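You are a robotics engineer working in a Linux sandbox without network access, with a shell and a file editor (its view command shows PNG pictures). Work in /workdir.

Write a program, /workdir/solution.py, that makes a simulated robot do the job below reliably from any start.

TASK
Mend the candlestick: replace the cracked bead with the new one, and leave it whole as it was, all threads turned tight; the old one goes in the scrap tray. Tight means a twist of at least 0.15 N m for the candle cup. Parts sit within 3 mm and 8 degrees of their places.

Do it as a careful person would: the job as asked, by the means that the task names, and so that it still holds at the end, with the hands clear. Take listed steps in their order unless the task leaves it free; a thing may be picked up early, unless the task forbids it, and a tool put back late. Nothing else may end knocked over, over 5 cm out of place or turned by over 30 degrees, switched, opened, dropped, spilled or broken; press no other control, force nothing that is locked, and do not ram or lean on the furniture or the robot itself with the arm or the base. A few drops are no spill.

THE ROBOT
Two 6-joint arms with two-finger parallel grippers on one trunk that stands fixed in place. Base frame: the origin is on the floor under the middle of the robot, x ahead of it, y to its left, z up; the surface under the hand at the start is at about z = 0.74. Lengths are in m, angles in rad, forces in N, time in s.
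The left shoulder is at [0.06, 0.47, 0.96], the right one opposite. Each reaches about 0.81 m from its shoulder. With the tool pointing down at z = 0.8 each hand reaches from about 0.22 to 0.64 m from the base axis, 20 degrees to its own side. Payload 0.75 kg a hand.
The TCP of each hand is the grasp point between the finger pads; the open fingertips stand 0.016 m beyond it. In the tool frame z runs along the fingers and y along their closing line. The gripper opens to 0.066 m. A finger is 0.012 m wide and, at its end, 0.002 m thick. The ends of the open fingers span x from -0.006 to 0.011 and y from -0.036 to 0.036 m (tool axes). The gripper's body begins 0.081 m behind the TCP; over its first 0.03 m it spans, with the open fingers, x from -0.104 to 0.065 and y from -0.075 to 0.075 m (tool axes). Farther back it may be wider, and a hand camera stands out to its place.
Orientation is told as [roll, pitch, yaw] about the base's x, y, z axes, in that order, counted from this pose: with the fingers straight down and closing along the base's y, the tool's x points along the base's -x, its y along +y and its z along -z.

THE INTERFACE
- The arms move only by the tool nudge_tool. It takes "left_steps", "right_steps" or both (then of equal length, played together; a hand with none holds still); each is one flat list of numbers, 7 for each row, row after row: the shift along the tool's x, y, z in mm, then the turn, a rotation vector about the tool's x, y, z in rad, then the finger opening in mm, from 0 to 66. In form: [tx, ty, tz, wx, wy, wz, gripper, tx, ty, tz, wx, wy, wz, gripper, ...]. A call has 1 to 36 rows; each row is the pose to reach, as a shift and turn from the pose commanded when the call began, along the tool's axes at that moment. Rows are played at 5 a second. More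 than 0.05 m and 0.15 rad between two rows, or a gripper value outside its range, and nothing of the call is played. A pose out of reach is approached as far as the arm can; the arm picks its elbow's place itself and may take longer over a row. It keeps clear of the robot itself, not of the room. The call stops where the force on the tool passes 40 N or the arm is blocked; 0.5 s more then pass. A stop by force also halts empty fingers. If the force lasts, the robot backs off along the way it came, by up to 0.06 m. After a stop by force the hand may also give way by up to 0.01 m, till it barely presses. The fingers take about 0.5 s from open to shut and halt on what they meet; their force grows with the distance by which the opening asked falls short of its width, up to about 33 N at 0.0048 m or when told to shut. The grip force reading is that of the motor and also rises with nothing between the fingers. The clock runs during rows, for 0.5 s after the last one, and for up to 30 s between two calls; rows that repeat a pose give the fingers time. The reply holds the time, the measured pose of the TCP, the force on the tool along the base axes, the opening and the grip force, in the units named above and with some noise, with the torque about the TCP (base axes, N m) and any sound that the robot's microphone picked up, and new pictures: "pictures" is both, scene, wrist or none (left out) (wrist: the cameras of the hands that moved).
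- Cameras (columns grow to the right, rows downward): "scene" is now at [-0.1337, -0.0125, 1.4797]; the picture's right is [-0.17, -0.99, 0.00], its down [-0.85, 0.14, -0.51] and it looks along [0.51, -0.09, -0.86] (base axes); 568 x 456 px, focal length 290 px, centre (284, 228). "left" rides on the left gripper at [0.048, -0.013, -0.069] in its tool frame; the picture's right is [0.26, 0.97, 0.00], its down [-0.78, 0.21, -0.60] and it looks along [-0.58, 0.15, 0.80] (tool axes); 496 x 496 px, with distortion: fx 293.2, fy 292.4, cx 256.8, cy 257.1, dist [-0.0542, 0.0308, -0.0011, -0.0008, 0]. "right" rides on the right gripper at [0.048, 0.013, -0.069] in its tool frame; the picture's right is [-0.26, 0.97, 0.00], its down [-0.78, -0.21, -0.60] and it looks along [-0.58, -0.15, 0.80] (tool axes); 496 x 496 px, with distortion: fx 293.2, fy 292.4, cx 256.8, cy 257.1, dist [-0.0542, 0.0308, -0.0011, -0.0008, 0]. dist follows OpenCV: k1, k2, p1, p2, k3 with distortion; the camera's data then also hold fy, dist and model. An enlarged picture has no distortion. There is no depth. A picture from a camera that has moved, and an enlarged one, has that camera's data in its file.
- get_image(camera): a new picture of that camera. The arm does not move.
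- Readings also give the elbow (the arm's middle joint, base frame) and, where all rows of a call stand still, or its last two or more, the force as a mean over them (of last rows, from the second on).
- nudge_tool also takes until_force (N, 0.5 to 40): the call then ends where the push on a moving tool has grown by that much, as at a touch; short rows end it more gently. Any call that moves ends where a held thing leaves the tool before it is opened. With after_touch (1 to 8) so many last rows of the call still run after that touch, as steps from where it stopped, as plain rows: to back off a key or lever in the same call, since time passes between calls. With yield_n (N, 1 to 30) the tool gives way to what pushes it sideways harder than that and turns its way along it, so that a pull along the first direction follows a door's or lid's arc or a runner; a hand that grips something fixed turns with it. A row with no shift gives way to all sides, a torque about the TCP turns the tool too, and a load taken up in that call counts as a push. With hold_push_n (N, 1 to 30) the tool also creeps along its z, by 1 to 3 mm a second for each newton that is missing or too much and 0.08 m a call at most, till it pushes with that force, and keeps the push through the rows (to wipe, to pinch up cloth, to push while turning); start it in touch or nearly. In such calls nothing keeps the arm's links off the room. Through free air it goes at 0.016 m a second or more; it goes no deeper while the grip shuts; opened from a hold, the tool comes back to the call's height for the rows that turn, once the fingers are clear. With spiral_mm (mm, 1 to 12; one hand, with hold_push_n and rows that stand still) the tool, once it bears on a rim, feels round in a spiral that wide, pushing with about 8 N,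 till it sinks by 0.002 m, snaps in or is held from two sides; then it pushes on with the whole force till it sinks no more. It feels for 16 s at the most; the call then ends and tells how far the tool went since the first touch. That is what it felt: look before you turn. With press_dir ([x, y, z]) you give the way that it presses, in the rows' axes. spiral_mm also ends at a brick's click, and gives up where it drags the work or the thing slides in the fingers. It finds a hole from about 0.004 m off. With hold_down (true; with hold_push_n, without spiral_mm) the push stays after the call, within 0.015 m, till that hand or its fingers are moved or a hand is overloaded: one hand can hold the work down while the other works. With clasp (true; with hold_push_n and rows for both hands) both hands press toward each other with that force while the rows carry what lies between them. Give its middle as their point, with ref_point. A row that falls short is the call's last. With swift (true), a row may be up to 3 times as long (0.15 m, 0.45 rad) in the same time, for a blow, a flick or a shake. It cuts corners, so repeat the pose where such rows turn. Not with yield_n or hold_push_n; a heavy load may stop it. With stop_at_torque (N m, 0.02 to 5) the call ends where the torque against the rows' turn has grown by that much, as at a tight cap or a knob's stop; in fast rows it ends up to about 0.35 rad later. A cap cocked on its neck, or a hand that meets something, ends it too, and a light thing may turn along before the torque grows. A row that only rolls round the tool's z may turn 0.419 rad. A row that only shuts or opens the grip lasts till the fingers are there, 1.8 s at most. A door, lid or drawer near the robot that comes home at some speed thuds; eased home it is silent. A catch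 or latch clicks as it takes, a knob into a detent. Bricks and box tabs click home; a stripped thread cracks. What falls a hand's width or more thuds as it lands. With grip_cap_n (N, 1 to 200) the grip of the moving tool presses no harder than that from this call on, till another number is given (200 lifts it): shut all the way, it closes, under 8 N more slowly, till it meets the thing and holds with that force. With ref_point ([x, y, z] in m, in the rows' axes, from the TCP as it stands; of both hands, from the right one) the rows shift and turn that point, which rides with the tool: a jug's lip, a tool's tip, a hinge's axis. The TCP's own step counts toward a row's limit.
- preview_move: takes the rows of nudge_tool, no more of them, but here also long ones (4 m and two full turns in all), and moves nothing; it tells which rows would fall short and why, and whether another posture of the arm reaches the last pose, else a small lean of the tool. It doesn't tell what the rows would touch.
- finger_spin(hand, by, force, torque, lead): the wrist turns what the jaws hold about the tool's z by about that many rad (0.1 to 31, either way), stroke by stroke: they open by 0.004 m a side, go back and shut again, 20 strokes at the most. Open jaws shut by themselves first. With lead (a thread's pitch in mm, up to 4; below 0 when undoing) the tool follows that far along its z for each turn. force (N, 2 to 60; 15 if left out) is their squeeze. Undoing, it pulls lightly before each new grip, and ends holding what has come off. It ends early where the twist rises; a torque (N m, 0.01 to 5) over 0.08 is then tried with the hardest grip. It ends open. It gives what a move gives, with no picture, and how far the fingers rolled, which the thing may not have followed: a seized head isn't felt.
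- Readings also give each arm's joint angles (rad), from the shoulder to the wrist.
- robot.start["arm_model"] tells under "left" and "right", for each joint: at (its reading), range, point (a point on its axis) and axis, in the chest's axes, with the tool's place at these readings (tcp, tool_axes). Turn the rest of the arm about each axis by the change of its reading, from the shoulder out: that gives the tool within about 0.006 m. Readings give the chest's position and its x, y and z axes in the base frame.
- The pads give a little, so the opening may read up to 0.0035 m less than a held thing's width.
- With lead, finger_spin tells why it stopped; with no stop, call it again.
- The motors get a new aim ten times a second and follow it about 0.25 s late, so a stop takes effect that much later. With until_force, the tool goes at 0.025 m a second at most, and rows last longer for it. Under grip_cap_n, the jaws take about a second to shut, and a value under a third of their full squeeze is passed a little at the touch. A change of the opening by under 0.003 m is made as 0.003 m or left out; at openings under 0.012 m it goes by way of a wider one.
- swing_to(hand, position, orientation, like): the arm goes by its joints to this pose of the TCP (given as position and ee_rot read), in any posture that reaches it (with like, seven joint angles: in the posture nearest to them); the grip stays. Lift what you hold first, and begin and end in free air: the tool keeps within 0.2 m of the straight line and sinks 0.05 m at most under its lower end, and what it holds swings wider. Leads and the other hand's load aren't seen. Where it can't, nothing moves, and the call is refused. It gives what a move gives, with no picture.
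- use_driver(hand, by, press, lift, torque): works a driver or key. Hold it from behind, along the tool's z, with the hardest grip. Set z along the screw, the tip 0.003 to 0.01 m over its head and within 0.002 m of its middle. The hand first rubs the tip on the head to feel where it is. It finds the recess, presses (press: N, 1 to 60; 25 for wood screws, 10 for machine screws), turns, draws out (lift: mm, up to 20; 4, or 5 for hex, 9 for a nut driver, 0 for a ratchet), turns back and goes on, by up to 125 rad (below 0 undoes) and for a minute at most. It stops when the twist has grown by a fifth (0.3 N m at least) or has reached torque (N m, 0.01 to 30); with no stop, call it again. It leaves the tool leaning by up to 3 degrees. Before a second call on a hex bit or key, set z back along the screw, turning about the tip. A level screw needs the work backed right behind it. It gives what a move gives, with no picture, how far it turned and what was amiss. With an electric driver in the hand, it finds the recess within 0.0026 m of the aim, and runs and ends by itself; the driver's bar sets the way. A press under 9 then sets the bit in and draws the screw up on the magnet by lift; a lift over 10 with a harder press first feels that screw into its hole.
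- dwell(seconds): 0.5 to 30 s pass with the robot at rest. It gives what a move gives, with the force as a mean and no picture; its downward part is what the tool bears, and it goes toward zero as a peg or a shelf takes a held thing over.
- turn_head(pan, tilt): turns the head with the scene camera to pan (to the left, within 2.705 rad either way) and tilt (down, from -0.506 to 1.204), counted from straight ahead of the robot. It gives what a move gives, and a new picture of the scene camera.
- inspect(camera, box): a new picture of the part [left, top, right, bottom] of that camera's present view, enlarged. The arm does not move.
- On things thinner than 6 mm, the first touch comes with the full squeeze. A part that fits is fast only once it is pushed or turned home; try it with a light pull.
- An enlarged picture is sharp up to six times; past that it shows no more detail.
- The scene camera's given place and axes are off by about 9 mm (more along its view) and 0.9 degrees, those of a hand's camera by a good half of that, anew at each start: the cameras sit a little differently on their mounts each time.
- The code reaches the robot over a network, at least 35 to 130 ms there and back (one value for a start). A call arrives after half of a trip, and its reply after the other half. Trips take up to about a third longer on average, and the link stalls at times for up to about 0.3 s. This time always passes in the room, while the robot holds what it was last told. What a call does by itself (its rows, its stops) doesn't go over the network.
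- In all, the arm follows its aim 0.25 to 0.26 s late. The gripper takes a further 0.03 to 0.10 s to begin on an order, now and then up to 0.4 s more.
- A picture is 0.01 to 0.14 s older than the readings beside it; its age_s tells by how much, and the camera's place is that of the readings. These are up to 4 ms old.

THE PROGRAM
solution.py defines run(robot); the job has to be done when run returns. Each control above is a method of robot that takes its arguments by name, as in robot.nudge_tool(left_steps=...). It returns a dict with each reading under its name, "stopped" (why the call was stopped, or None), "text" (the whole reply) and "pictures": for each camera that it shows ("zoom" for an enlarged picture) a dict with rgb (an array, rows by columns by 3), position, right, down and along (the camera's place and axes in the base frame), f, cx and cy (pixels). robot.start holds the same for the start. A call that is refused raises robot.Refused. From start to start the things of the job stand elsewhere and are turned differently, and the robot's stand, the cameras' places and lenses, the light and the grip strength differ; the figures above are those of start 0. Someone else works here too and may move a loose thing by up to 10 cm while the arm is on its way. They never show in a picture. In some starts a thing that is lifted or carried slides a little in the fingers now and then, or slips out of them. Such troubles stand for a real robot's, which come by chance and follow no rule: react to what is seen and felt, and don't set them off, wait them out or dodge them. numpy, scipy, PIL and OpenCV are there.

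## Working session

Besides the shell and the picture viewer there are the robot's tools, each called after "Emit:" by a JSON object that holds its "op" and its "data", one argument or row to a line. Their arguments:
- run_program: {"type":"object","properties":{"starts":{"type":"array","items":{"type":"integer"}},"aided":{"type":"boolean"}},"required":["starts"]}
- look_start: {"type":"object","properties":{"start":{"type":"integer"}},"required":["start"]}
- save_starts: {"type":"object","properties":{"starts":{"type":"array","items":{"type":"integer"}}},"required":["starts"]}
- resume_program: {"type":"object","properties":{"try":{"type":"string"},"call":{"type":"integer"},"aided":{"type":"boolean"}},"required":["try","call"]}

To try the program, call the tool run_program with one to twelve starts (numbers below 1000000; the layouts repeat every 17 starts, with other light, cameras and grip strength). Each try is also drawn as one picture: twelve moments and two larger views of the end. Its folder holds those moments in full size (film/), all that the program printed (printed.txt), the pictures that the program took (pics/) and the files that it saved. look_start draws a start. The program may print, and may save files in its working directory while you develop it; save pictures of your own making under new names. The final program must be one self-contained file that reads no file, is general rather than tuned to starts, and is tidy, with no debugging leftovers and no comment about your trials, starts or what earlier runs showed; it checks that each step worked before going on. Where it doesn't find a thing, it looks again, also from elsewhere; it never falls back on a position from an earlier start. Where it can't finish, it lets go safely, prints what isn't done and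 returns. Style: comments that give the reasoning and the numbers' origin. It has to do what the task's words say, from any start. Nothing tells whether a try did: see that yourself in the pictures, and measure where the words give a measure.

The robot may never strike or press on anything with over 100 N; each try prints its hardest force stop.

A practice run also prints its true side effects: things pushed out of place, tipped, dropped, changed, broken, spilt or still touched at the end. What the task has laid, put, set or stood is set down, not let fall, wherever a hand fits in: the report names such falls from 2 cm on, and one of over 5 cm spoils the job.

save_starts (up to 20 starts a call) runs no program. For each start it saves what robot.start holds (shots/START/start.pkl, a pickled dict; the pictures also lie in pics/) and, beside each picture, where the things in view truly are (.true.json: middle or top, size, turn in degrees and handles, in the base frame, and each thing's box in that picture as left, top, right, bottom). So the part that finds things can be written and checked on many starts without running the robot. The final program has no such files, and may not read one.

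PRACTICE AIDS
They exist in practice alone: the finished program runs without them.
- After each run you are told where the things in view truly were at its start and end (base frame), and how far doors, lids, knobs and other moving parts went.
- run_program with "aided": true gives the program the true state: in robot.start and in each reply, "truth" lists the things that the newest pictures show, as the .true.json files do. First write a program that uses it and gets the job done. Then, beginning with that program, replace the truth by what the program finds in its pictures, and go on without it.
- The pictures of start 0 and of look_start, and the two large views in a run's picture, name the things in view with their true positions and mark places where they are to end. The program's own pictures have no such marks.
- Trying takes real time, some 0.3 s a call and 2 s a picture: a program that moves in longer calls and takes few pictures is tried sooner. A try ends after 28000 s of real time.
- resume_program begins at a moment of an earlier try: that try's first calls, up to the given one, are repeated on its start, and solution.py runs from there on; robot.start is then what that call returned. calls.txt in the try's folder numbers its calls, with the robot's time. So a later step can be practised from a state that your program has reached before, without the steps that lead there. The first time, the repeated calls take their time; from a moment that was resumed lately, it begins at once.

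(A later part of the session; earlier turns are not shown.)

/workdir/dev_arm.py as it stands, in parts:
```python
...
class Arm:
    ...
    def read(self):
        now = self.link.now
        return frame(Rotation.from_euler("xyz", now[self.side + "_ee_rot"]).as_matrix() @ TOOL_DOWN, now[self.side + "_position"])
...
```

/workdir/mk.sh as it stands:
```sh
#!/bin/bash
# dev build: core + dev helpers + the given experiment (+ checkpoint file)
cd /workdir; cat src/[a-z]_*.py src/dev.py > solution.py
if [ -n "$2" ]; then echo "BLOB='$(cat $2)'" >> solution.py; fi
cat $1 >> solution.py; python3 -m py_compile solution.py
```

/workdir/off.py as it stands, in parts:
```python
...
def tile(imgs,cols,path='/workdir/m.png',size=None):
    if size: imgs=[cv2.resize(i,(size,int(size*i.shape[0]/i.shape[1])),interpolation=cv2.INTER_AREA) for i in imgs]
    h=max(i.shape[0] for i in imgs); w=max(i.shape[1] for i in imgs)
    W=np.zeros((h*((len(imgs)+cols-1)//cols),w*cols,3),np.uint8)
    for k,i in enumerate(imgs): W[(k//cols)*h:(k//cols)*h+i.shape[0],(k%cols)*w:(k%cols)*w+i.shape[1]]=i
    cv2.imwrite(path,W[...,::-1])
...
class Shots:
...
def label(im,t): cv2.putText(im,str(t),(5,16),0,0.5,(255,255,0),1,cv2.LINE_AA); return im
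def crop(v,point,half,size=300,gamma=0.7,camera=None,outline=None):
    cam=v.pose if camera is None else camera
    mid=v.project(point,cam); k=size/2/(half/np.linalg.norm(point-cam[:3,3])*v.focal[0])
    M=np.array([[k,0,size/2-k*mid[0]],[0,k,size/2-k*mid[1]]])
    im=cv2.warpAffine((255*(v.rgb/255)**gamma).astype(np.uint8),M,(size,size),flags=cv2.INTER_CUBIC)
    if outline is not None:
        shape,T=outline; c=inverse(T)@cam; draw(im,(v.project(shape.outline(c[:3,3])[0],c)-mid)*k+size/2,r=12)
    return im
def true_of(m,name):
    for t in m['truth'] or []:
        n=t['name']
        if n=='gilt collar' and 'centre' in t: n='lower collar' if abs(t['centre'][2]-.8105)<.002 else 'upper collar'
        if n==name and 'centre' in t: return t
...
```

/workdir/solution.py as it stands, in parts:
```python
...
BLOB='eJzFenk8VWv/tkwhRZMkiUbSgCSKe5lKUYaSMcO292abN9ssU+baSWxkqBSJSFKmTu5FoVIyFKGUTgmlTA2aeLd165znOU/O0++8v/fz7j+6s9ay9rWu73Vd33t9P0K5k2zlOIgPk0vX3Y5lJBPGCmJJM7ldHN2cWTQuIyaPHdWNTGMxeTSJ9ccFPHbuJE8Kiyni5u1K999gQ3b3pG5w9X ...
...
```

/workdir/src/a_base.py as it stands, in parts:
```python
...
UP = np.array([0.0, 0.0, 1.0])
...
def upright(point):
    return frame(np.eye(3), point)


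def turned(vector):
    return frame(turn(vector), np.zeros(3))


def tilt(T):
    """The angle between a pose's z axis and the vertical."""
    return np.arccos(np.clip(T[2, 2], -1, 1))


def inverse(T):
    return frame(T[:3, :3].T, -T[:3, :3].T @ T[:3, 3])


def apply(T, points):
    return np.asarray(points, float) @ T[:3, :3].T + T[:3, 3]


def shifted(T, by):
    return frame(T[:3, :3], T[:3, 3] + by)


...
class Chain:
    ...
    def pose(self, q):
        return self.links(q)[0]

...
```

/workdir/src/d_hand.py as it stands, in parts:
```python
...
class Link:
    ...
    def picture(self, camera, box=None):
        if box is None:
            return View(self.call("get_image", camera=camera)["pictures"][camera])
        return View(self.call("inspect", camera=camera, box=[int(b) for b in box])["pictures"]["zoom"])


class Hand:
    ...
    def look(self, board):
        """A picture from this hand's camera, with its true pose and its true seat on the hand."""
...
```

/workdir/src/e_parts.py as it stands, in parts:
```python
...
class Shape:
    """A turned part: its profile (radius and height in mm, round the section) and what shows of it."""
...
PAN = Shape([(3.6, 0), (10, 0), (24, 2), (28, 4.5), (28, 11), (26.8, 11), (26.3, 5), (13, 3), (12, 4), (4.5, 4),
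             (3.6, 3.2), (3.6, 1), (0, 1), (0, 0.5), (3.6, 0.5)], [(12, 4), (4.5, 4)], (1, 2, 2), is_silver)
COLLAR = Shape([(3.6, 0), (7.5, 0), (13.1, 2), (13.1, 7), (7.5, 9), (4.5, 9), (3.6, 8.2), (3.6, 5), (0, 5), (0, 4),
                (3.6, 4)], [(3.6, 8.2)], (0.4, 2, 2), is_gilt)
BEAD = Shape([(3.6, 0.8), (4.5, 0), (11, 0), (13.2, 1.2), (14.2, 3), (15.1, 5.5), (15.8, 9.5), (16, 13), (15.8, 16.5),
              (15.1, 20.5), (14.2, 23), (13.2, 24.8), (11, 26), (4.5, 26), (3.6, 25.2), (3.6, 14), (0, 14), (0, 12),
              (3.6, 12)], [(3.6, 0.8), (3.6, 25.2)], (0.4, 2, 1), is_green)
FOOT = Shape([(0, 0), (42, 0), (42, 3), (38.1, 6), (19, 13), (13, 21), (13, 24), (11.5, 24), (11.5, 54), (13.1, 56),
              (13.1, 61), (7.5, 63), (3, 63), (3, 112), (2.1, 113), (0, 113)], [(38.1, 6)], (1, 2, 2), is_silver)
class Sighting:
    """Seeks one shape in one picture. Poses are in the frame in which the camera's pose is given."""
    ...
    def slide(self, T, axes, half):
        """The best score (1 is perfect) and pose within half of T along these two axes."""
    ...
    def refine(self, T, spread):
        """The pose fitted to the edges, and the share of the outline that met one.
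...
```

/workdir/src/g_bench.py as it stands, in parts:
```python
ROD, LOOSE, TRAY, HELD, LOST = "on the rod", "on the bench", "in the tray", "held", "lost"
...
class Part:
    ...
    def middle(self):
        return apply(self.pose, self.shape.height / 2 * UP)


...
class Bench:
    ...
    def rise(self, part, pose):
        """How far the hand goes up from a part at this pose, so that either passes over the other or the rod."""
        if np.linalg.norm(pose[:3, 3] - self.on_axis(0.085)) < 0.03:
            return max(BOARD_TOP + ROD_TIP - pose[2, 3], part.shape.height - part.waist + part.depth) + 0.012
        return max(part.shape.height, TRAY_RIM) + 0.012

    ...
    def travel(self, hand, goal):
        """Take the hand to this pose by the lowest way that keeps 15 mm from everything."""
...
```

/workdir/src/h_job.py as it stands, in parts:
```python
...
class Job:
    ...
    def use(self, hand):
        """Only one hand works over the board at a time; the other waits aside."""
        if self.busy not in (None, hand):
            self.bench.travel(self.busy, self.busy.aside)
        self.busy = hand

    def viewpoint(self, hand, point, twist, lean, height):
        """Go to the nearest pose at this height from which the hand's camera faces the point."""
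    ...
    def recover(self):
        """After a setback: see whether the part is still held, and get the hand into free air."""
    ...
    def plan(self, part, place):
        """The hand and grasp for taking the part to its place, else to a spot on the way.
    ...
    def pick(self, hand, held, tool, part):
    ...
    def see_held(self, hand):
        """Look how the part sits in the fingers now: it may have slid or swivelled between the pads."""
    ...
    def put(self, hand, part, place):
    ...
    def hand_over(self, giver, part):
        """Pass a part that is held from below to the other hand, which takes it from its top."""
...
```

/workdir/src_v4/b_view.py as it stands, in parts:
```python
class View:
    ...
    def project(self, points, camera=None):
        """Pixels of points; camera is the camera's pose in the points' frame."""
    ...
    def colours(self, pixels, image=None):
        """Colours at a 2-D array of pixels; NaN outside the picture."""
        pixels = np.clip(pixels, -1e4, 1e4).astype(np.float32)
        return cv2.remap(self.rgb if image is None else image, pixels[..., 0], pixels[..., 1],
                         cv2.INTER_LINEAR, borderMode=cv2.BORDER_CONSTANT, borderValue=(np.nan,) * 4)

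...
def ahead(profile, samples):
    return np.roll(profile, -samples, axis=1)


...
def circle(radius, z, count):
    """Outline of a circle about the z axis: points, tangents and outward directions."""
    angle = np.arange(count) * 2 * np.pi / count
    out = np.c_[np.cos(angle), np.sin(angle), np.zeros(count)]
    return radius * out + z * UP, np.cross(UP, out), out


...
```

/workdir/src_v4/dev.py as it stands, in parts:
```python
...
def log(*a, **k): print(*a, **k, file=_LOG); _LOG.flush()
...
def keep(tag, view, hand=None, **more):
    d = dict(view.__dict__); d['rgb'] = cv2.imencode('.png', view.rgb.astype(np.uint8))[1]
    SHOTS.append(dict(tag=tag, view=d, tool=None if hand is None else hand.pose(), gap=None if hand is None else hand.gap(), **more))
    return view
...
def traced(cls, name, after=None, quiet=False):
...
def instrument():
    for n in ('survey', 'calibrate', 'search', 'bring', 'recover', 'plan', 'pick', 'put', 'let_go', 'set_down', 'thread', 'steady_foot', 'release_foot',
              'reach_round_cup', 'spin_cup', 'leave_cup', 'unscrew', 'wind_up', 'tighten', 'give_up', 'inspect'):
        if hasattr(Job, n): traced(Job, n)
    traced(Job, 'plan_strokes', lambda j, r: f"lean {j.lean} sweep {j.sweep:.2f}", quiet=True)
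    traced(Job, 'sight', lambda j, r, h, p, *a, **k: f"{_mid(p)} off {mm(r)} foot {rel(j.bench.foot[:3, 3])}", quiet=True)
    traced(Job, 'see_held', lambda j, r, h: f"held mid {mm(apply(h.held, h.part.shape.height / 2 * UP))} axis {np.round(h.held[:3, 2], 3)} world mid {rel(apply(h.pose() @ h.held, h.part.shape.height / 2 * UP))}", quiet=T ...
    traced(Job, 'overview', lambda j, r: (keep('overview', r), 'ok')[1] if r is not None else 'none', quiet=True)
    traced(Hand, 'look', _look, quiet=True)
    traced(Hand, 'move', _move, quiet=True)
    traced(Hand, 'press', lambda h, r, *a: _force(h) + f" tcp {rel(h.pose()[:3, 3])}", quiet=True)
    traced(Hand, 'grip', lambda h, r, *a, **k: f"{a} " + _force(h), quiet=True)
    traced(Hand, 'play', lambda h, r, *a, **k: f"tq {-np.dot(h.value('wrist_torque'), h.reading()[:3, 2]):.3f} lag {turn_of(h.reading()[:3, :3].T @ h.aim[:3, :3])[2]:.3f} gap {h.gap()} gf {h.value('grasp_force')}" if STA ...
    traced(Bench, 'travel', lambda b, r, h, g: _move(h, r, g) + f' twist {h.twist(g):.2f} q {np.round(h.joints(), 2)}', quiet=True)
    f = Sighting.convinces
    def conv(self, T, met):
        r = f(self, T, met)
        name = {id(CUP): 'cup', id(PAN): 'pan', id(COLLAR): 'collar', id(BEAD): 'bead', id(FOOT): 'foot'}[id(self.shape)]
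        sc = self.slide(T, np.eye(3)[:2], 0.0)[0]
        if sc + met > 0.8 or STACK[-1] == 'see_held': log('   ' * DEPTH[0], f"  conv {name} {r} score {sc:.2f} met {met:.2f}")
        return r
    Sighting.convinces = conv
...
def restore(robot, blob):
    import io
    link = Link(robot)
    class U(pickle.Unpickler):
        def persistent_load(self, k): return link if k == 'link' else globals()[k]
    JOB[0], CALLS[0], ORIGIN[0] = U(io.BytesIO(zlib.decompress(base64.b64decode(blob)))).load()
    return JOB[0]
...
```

View /workdir/m.png

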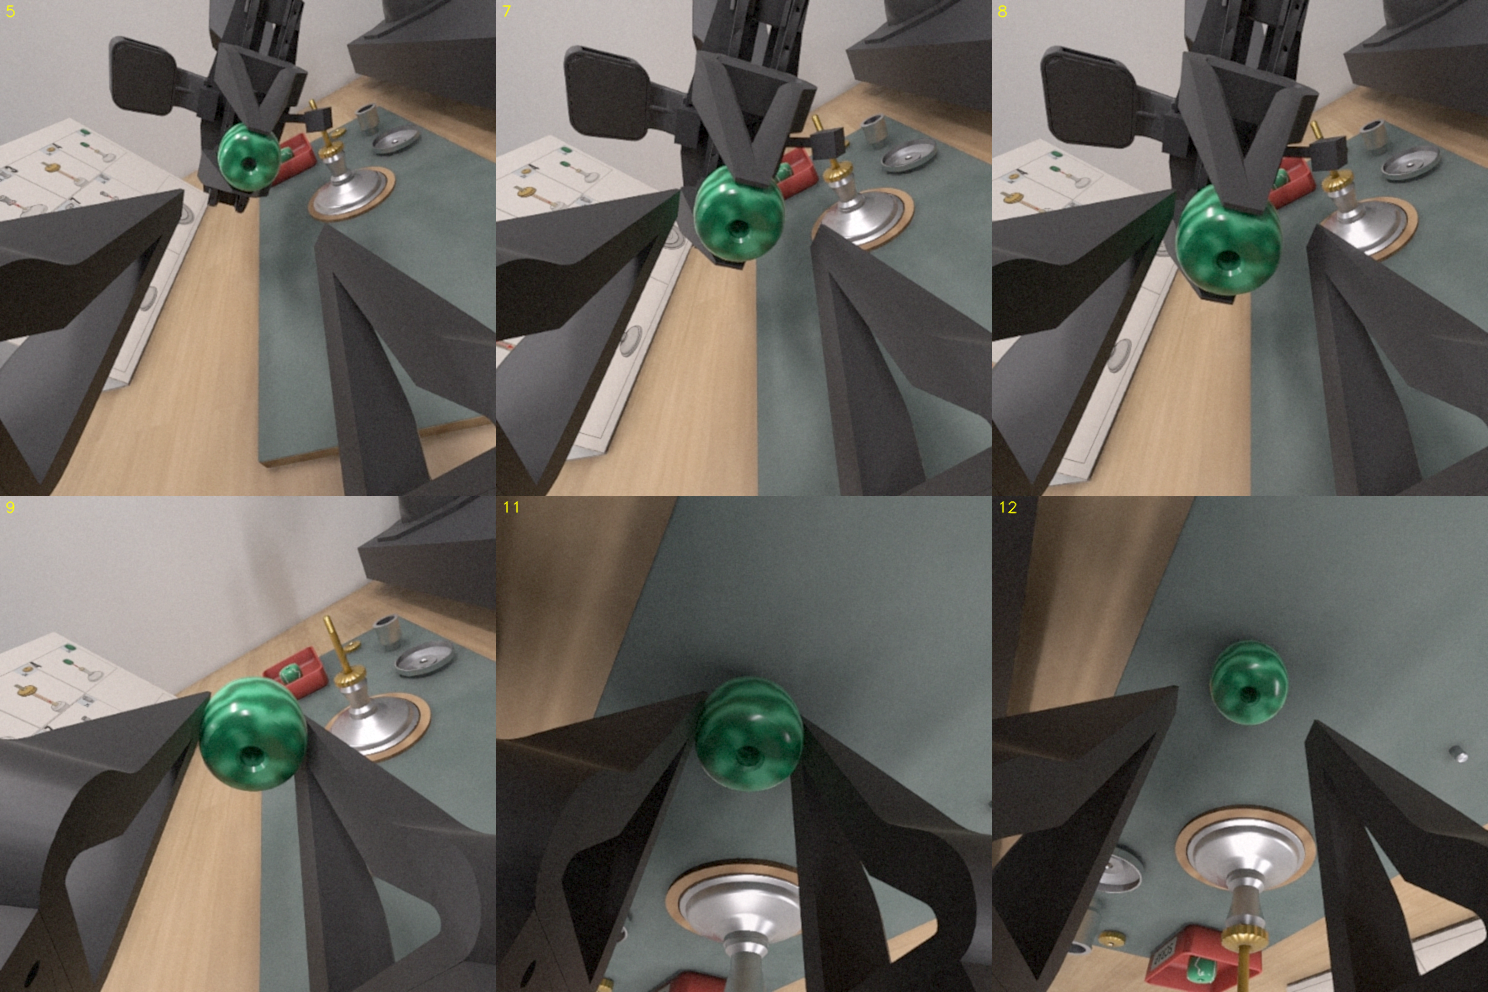

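```bash
cd /workdir; python3 - <<'E'
exec(open('/workdir/off.py').read())
S=Shots(27); ims=[]
for k in (1,2,3,4,7,8,11,12):
    v=S[k]; m=v.meta
    print(k,m['tag'],true_of(m,'new bead'))
    if m['part']: p=apply(m['tool']@m['held'],.013*UP)
    elif k in(7,8): p=apply(m['board'],[.0497,.165,.135])
    else: p=apply(m['parts']['new bead'][1],.013*UP)
    ims.append(label(crop(v,p,.024,350,0.6),k))
S=Shots(22)
for k in (28,48,51,53):
    v=S[k]; m=v.meta; print(k,m['tag'],true_of(m,'upper collar'))
    p=apply(m['tool']@m['held'],.0045*UP) if m['part'] else apply(m['parts']['upper collar'][1],.0045*UP)
    ims.append(label(crop(v,p,.02,350,0.6),k))
tile(ims,4)
E
```

```text
1 pick/sight {'name': 'new bead', 'centre': [0.372, -0.033, 0.765], 'size': [0.032, 0.032, 0.026], 'yaw': -4.0, 'tilt': 0, 'foot_top_z': [0.752, 0.778]}
2 pick/sight {'name': 'new bead', 'centre': [0.372, -0.033, 0.765], 'size': [0.032, 0.032, 0.026], 'yaw': -4.0, 'tilt': 0, 'foot_top_z': [0.752, 0.778]}
3 see_held {'name': 'new bead', 'centre': [0.372, -0.034, 0.8], 'size': [0.032, 0.032, 0.026], 'yaw': -4.0, 'tilt': 1, 'foot_top_z': [0.787, 0.814]}
4 hand_over/see_held {'name': 'new bead', 'centre': [0.381, 0.067, 0.887], 'size': [0.032, 0.032, 0.026], 'yaw': 0.0, 'tilt': 89, 'foot_top_z': [0.868, 0.906]}
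7 hand_over/see_offered {'name': 'new bead', 'centre': [0.381, 0.066, 0.886], 'size': [0.032, 0.032, 0.026], 'yaw': 0.0, 'tilt': 89, 'foot_top_z': [0.867, 0.905]}
8 hand_over/see_offered {'name': 'new bead', 'centre': [0.381, 0.066, 0.886], 'size': [0.032, 0.032, 0.026], 'yaw': 0.0, 'tilt': 89, 'foot_top_z': [0.867, 0.905]}
11 put/set_down/see_held {'name': 'new bead', 'centre': [0.257, 0.021, 0.77], 'size': [0.032, 0.032, 0.026], 'yaw': -105.0, 'tilt': 179, 'foot_top_z': [0.757, 0.783]}
12 put/set_down/let_go/sight {'name': 'new bead', 'centre': [0.259, 0.018, 0.765], 'size': [0.032, 0.032, 0.026], 'yaw': -105.0, 'tilt': 180, 'foot_top_z': [0.752, 0.778]}
28 bring/pick/sight {'name': 'gilt collar', 'centre': [0.38, -0.049, 0.845], 'size': [0.027, 0.027, 0.009], 'yaw': -91.0, 'tilt': 0, 'foot_top_z': [0.841, 0.85]}
48 bring/pick/sight {'name': 'gilt collar', 'centre': [0.317, -0.155, 0.756], 'size': [0.027, 0.027, 0.009], 'yaw': -39.0, 'tilt': 0, 'foot_top_z': [0.752, 0.761]}
51 bring/pick/sight {'name': 'gilt collar', 'centre': [0.363, -0.131, 0.756], 'size': [0.027, 0.027, 0.009], 'yaw': 166.0, 'tilt': 180, 'foot_top_z': [0.752, 0.761]}
53 bring/put/see_held {'name': 'gilt collar', 'centre': [0.364, -0.129, 0.797], 'size': [0.027, 0.027, 0.009], 'yaw': 167.0, 'tilt': 180, 'foot_top_z': [0.792, 0.801]}
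```

View /workdir/m.png

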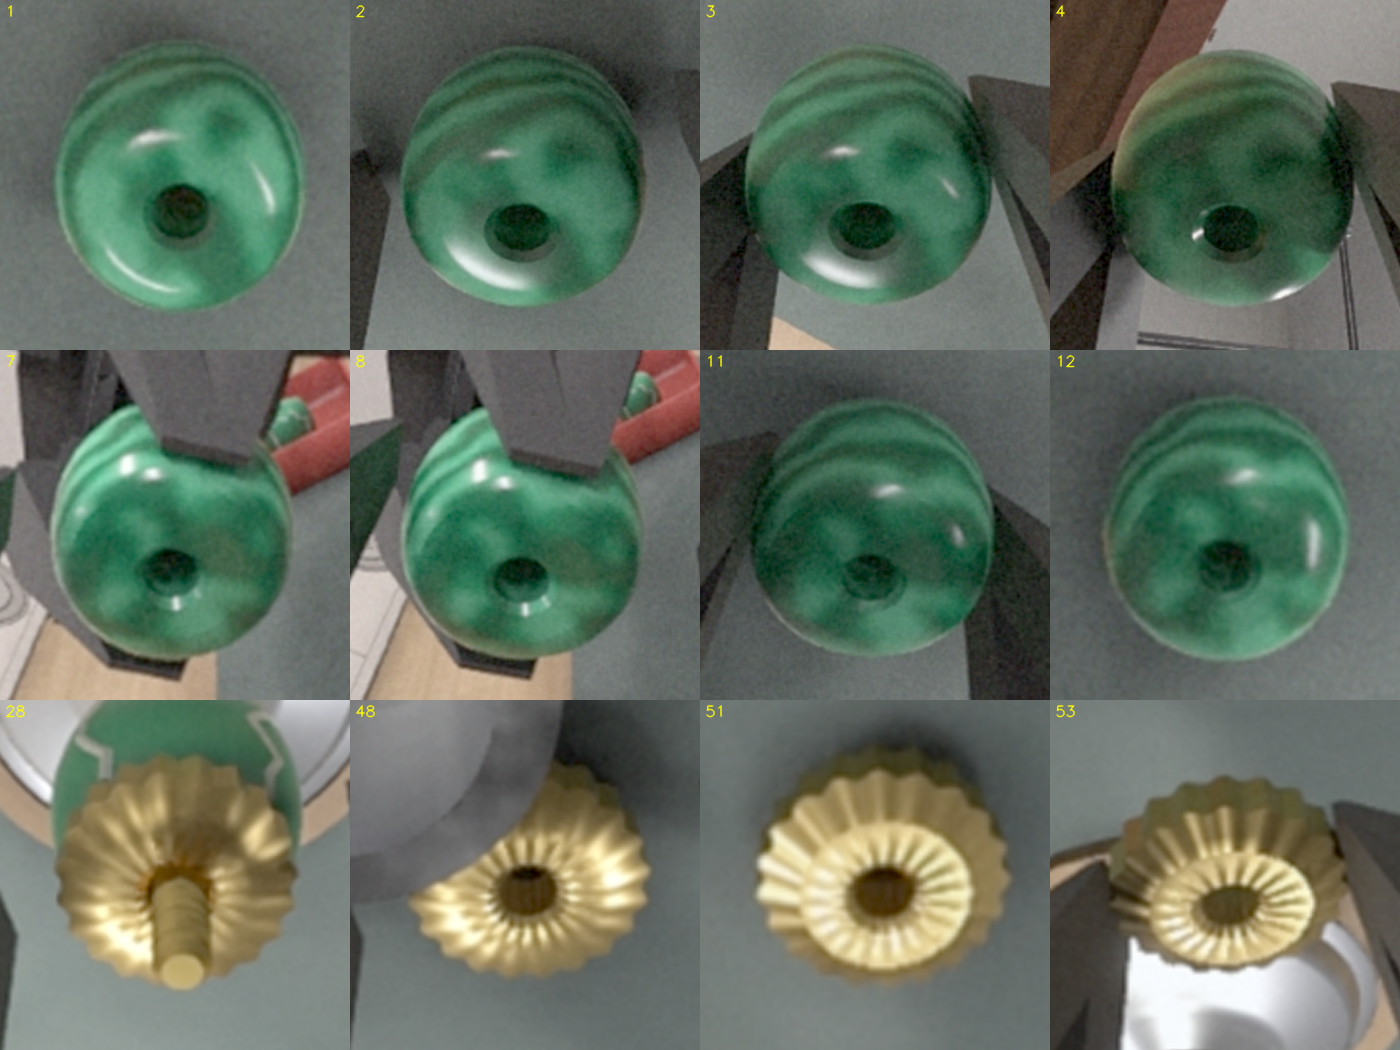

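```bash
cd /workdir; cat > xc.py <<'E'
def mirrored(shape):
    H = round(shape.height * 1000, 3)
    prof = [(round(r * 1000, 3), round(H - z * 1000, 3)) for r, z in shape.corners[::-1]]
    return Shape(prof, [], shape.weights, shape.fits_colour)
def body(robot):
    j = restore(robot, BLOB); b = j.bench
    traced(Job, 'hand_over'); traced(Job, 'see_offered', quiet=True); traced(Bench, 'meeting')
    def conv(self, T, met):
        if STACK[-1] == 'see_offered': log('offered', self.slide(T, np.eye(3)[:2], 0.0)[0], met); return True
        return old(self, T, met)
    old = Sighting.convinces; Sighting.convinces = conv
    def zoom(hand, part, tag):
        view = j.look(hand)
        mid = view.project(part.middle()); half = 1.4 * np.hypot(part.shape.radius, part.shape.height / 2) / np.linalg.norm(part.middle() - view.pose[:3, 3]) * view.focal[0]
        z = j.link.picture(hand.side, [*(mid - half), *(mid + half)])
        z.pose = view.pose @ inverse(view.given) @ z.given
        keep('zoom ' + tag, z, hand, pose=part.pose, part=part.name, board=b.board)
        log('ZOOM', tag, part.name, len(SHOTS) - 1, z.rgb.shape, z.focal)
    def views(hand, part, tag):
        zoom(hand, part, tag)
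        for twist, lean, height in ((0.6, 0.45, 0.07),):
            if j.viewpoint(hand, part.pose[:3, 3], twist, lean, height): zoom(hand, part, tag)
    def take(part):
        for _ in range(3):
            try:
                hand, held, tool = j.plan(part, LOOSE); j.use(hand); hand.opening = part.opening
                b.travel(hand, shifted(tool, b.rise(part, part.pose) * UP)); 
                if tilt(part.pose) < 1: zoom(hand, part, 'upright')
                return j.pick(hand, held, tool, part)
            except Setback: j.recover()
    flip = lambda part: upright(part.shape.height * UP) @ turned([0, np.pi, 0])
    part = b.new_bead
    views(j.left, part, 'inverted')
    for part in (b.collar, b.pan, b.cup):
        take(part); hand = j.busy; j.see_held(hand)
        hand.held = hand.held @ flip(part)
        part.shape = mirrored(part.shape); part.waist = part.shape.height - part.waist
        if part is b.cup: part.waist, part.depth = 0.014, 0.009
        j.hand_over(hand, part)
        hand = j.busy; zoom_pose = hand.pose() @ hand.held
        try: j.put(hand, part, LOOSE)
        except Setback: part.place = LOOSE
        views(hand, part, 'inverted')
    take(b.new_bead)
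    hand = j.busy; part = b.new_bead; j.see_held(hand); hand.held = hand.held @ flip(part); j.hand_over(hand, part); j.put(j.busy, part, LOOSE); views(j.busy, part, 'upright')
E
python3 - <<'E'
s=open('/workdir/src/dev.py').read()
s=s.replace("id(FOOT): 'foot'}[id(self.shape)]","id(FOOT): 'foot'}.get(id(self.shape))").replace("if sc + met > 0.8 or STACK[-1] == 'see_held':","if sc + met > 0.95 or 'spot' not in STACK:")
s=s.replace("    f = Sighting.convinces\n","    traced(Bench, 'spot', lambda *a, **k: '', quiet=True)\n    f = Sighting.convinces\n")
open('/workdir/src/dev.py','w').write(s)
E
./mk.sh xc.py runs/027_start26/ck_182_down.txt
```

```text
(no output)
```

Emit:
{"op": "resume_program", "data": {
  "try": "027_start26",
  "call": 182,
  "aided": true
}}

```text
start 26: the program ran to its end; ended at 588 s after 78 calls; force stops 0; side effects: candle pan is still touched; picture: runs/028_start26/film.png
truly, at the start (base frame, m): silver stem middle [0.33, -0.098, 0.791], turned -90.0 degrees; gilt collar middle [0.33, -0.098, 0.81], turned -90.0 degrees; new bead middle [0.302, 0.018, 0.765], turned -12.0 degrees; drip pan middle [0.33, -0.098, 0.855], turned -90.0 degrees; candle cup middle [0.33, -0.098, 0.873], turned -90.0 degrees; cracked bead middle [0.33, -0.098, 0.828], turned -90.0 degrees; candle scrap top [0.39, -0.278, 0.756], turned -90.0 degrees; scrap tray middle [0.39, -0.278, 0.766], turned -90.0 degrees; candlestick foot middle [0.33, -0.098, 0.808], turned -90.0 degrees; repair board middle [0.33, -0.098, 0.75], turned -90.0 degrees; candlestick leaflet middle [0.684, -0.162, 0.873], turned -95.0 degrees
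truly, at the end (base frame, m): silver stem middle [0.331, -0.098, 0.791], turned -90.0 degrees; gilt collar middle [0.331, -0.098, 0.81], turned -90.0 degrees; new bead middle [0.259, 0.018, 0.765], turned -105.0 degrees; gilt collar middle [0.314, 0.032, 0.756], turned -142.0 degrees; drip pan middle [0.322, -0.039, 0.889], turned 1.0 degrees; candle cup middle [0.257, -0.242, 0.771], turned 24.0 degrees; cracked bead middle [0.391, -0.278, 0.769], turned -132.0 degrees; candle scrap top [0.39, -0.278, 0.756], turned -90.0 degrees; candlestick foot middle [0.331, -0.098, 0.808], turned -90.0 degrees; repair board middle [0.33, -0.098, 0.75], turned -90.0 degrees; scrap tray middle [0.39, -0.278, 0.766], turned -90.0 degrees; candlestick leaflet middle [0.684, -0.162, 0.873], turned -95.0 degrees
Traceback (most recent call last):
  File "solution.py", line 1800, in run
    body(robot)
    ~~~~^^^^^^^
  File "solution.py", line 1848, in body
    try: j.put(hand, part, LOOSE)
         ~~~~~^^^^^^^^^^^^^^^^^^^
  File "solution.py", line 1721, in g
    r = f(self, *a, **k)
  File "solution.py", line 1405, in put
    raise Trouble(f"there is no room to put the {part.name} down")
<run_path>.Trouble: there is no room to put the drip pan down
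```

```bash
cd /workdir; grep "ZOOM\|offered\|RAISED\|!!\|meeting\|END\|< grip (0" runs/028_start26/log.txt | sed 's/  */ /g' | cut -c1-130
```

```text
ZOOM inverted new bead 1 (496, 496, 3) [1056.3 1056.3]
ZOOM upright upper collar 3 (496, 496, 3) [1506.8 1506.8]
 < grip (0, 15) F [0.2, 0.3, 0.4] gap 0.0258 gf 14.6
 > meeting (right, left, upper collar) #197 t=444.8 r=186
 < meeting (T[ 47.4 45.2 139.9]z[-0. 1. -0.], T[ 50.1 72.9 137. ]z[ 0. -1. -0.])
offered 0.8049060113645398 0.8225806451612904
 < see_offered T[ 51.4 55.8 139.3]z[0.01 1. 0. ]
offered 0.7769552447953582 0.7903225806451613
 < see_offered T[ 51.6 55.3 139.4]z[0.02 1. 0.02]
offered 0.748375826902579 0.78125
 < see_offered T[ 51.6 54.8 139.1]z[0.03 1. 0.03]
offered 0.6315980157388945 0.734375
 < see_offered T[ 51.8 55.5 139.8]z[0.02 1. 0.02]
 < grip (0, 15) F [2.2, -4.0, 0.0] gap 0.0258 gf 14.4
ZOOM inverted upper collar 17 (496, 496, 3) [1708.7 1708.7]
ZOOM upright drip pan 19 (496, 496, 3) [711.3 711.3]
 < grip (0, 15) F [0.3, 0.6, 0.1] gap 0.0554 gf 15.6
 > meeting (right, left, drip pan) #237 t=540.0 r=343
 < meeting (T[-10. 47.6 136.3]z[ 0. 1. -0.1], T[ -6.9 72.6 140. ]z[ 0. -1. -0.])
offered 0.616109666195631 0.7142857142857143
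 < see_offered T[ -9. 54.7 136.7]z[-0.02 0.99 -0.12]
offered 0.6024994531857494 0.859375
 < see_offered T[ -8.7 52.9 136.7]z[-0.01 1. -0.03]
offered 0.612613935252745 0.828125
 < see_offered T[ -8.8 53.5 137.2]z[ 0.01 1. -0.01]
offered 0.5972743706482028 0.8571428571428571
 < see_offered T[ -8.7 53.6 137.3]z[ 0. 1. -0.01]
 < grip (0, 15) F [0.4, -1.6, 0.0] gap 0.0554 gf 14.6
 < put RAISED Trouble: there is no room to put the drip pan down
END 260 588.1 real 287 cpu 42
```

```bash
cd /workdir; python3 - <<'E'
exec(open('/workdir/off.py').read())
S=Shots(28); ims=[]
for k in (1,3,17,19):
    v=S[k]; ims.append(label((255*(v.rgb/255)**.7).astype(np.uint8),k))
for k in range(20,len(S)):
    if 'offered' in S.S[k]['tag']: print(k)
for k in (24,26):
    v=S[k]; ims.append(label(crop(v,apply(v.meta['board'],[-.0087,.059,.137]),.038,496,.7),k))
tile(ims,3)
E
```

```text
24
25
26
27
```

View /workdir/m.png

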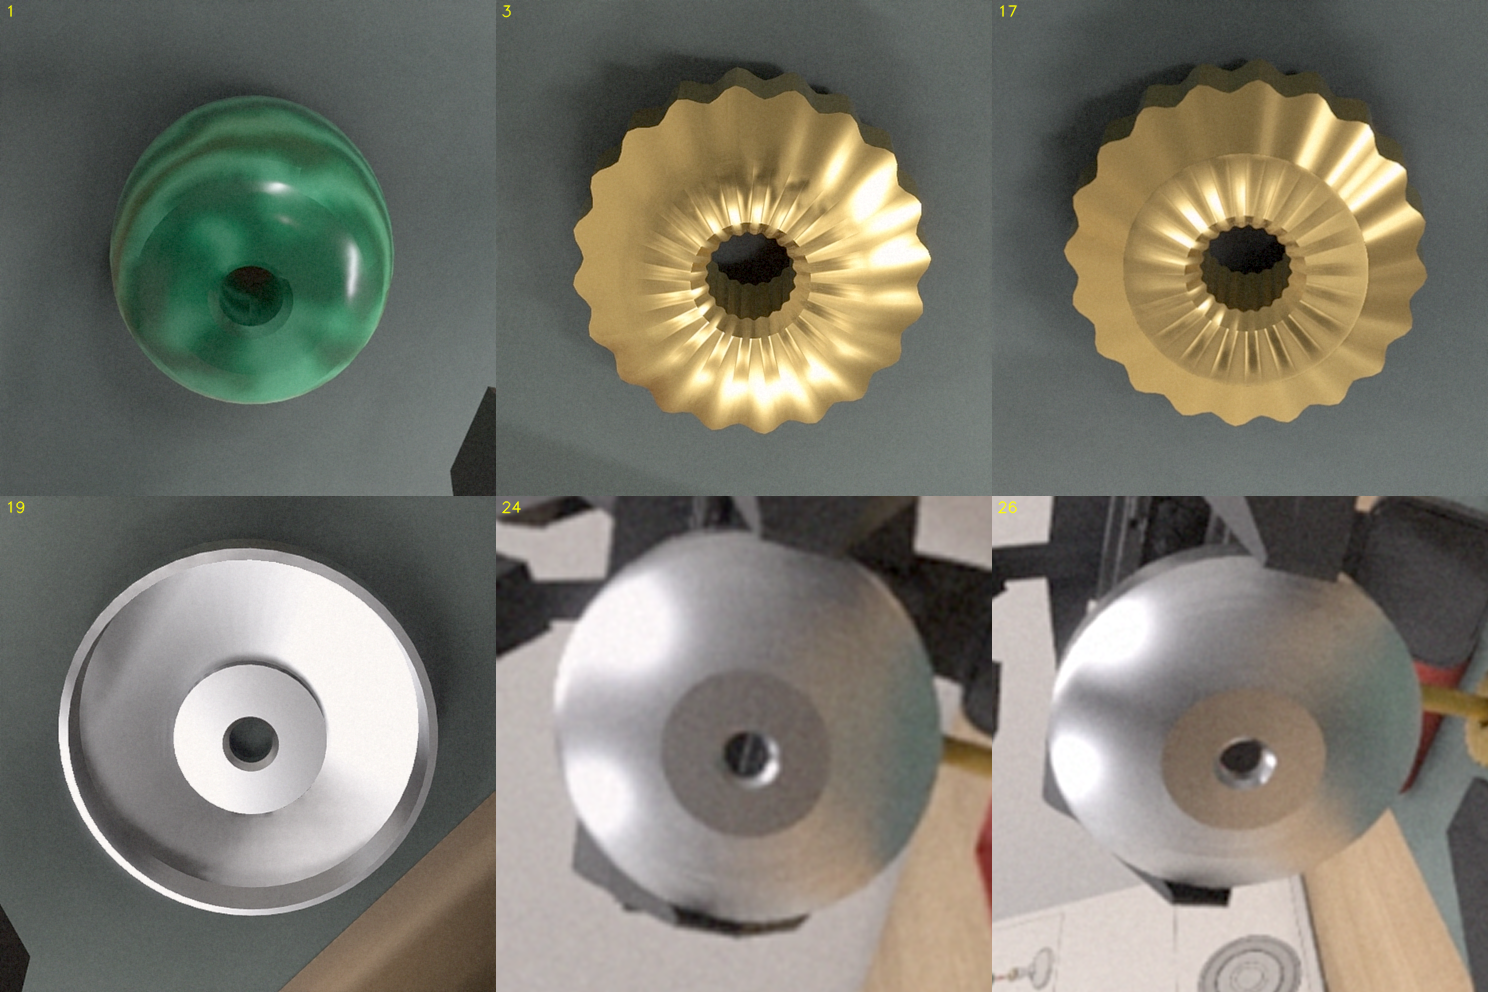

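```bash
cd /workdir; cat > an20.py <<'E'
exec(open('/workdir/off.py').read())
S=Shots(28)
def kinks(view,T,radius,z):
    offsets=np.arange(-60,31)*0.00005
    out=circle(1.0,0.0,240)[0]
    pts=apply(T,(radius+offsets)[None,:,None]*out[:,None]+z*UP)
    light=np.log(view.colours(view.project(pts)).mean(-1)+12).reshape(24,10,-1).mean(1)
    kink=np.abs((ahead(light,3)-ahead(light,-3))-(ahead(light,9)-ahead(light,-9))/3)
    return offsets,kink
ims=[]
for k,shape,r,z in ((1,BEAD,.012,.026),(3,COLLAR,.009,.009),(17,COLLAR,.009,.009),(19,PAN,.0266,.011)):
    v=S[k]; s=Sighting(v,v.pose,shape); T=upright(v.meta['pose'][:3,3])
    T,met=s.refine(T,[.002,.002,.0005,.005,.005]); o,kk=kinks(v,T,r,z)
    print(k,met,np.round(1000*(r+o[9:-9][kk[:,9:-9].argmax(1)]),1)); print(np.round(100*np.median(kk,0)[9:-9:3],1))
    im=cv2.resize(np.clip(kk*2500,0,255).astype(np.uint8),(364,240),interpolation=cv2.INTER_NEAREST); ims.append(np.dstack([im]*3))
tile(ims,4)
E
python3 an20.py
```

```text
1 0.8214285714285714 [12.8 13.  10.2 12.5 12.6 12.6  9.8 12.8 11.4 10.3 12.5 12.5 12.4 11.6 11.6 12.8 13.  12.8 12.7 12.6 12.6 12.6 12.8 13. ]
[1.1 1.1 1.3 0.8 0.8 1.5 0.8 1.3 0.8 1.  0.9 1.3 1.3 1.2 2.  2.5 1.  2.2 3.3 2.5 4.9 6.4 6.7 7.1 4.4]
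3 0.3918918918918919 [6.7 8.  7.1 8.4 6.5 9.5 8.1 9.2 9.2 9.  7.4 6.9 7.  7.7 7.8 7.9 7.4 6.8 7.4 9.5 9.4 6.5 8.1 8. ]
[0.8 0.8 1.1 0.9 0.9 0.9 0.6 0.9 0.8 0.8 0.5 1.  0.7 0.7 0.7 1.1 0.9 0.7 1.  0.3 0.7 0.5 0.4 0.4 0.3]
17 0.2702702702702703 [8.6 8.6 8.6 9.  9.  9.1 9.2 9.3 9.2 9.2 9.2 9.  9.4 9.5 9.4 9.2 9.1 9.  9.  8.9 8.8 8.7 8.7 8.7]
[0.7 0.7 0.6 0.5 0.6 0.8 0.5 0.9 0.4 0.8 0.4 0.6 1.2 0.8 2.7 4.6 4.5 5.8 6.1 6.7 2.1 1.  0.7 0.5 0.5]
19 0.9319727891156463 [26.7 26.7 26.6 26.7 26.6 26.6 26.6 26.6 26.7 26.7 26.8 27.6 27.6 26.8 24.7 26.8 26.8 26.8 26.8 26.8 26.8 27.6 26.8 26.8]
[ 0.6  0.5  0.8  0.4  0.6  0.5  0.4  0.3  0.5  0.6  0.7  0.5  0.7  1.2  1.3  7.3 12.8  7.6 35.6 10.9 19.   9.   0.9  2.3 20.4]
```

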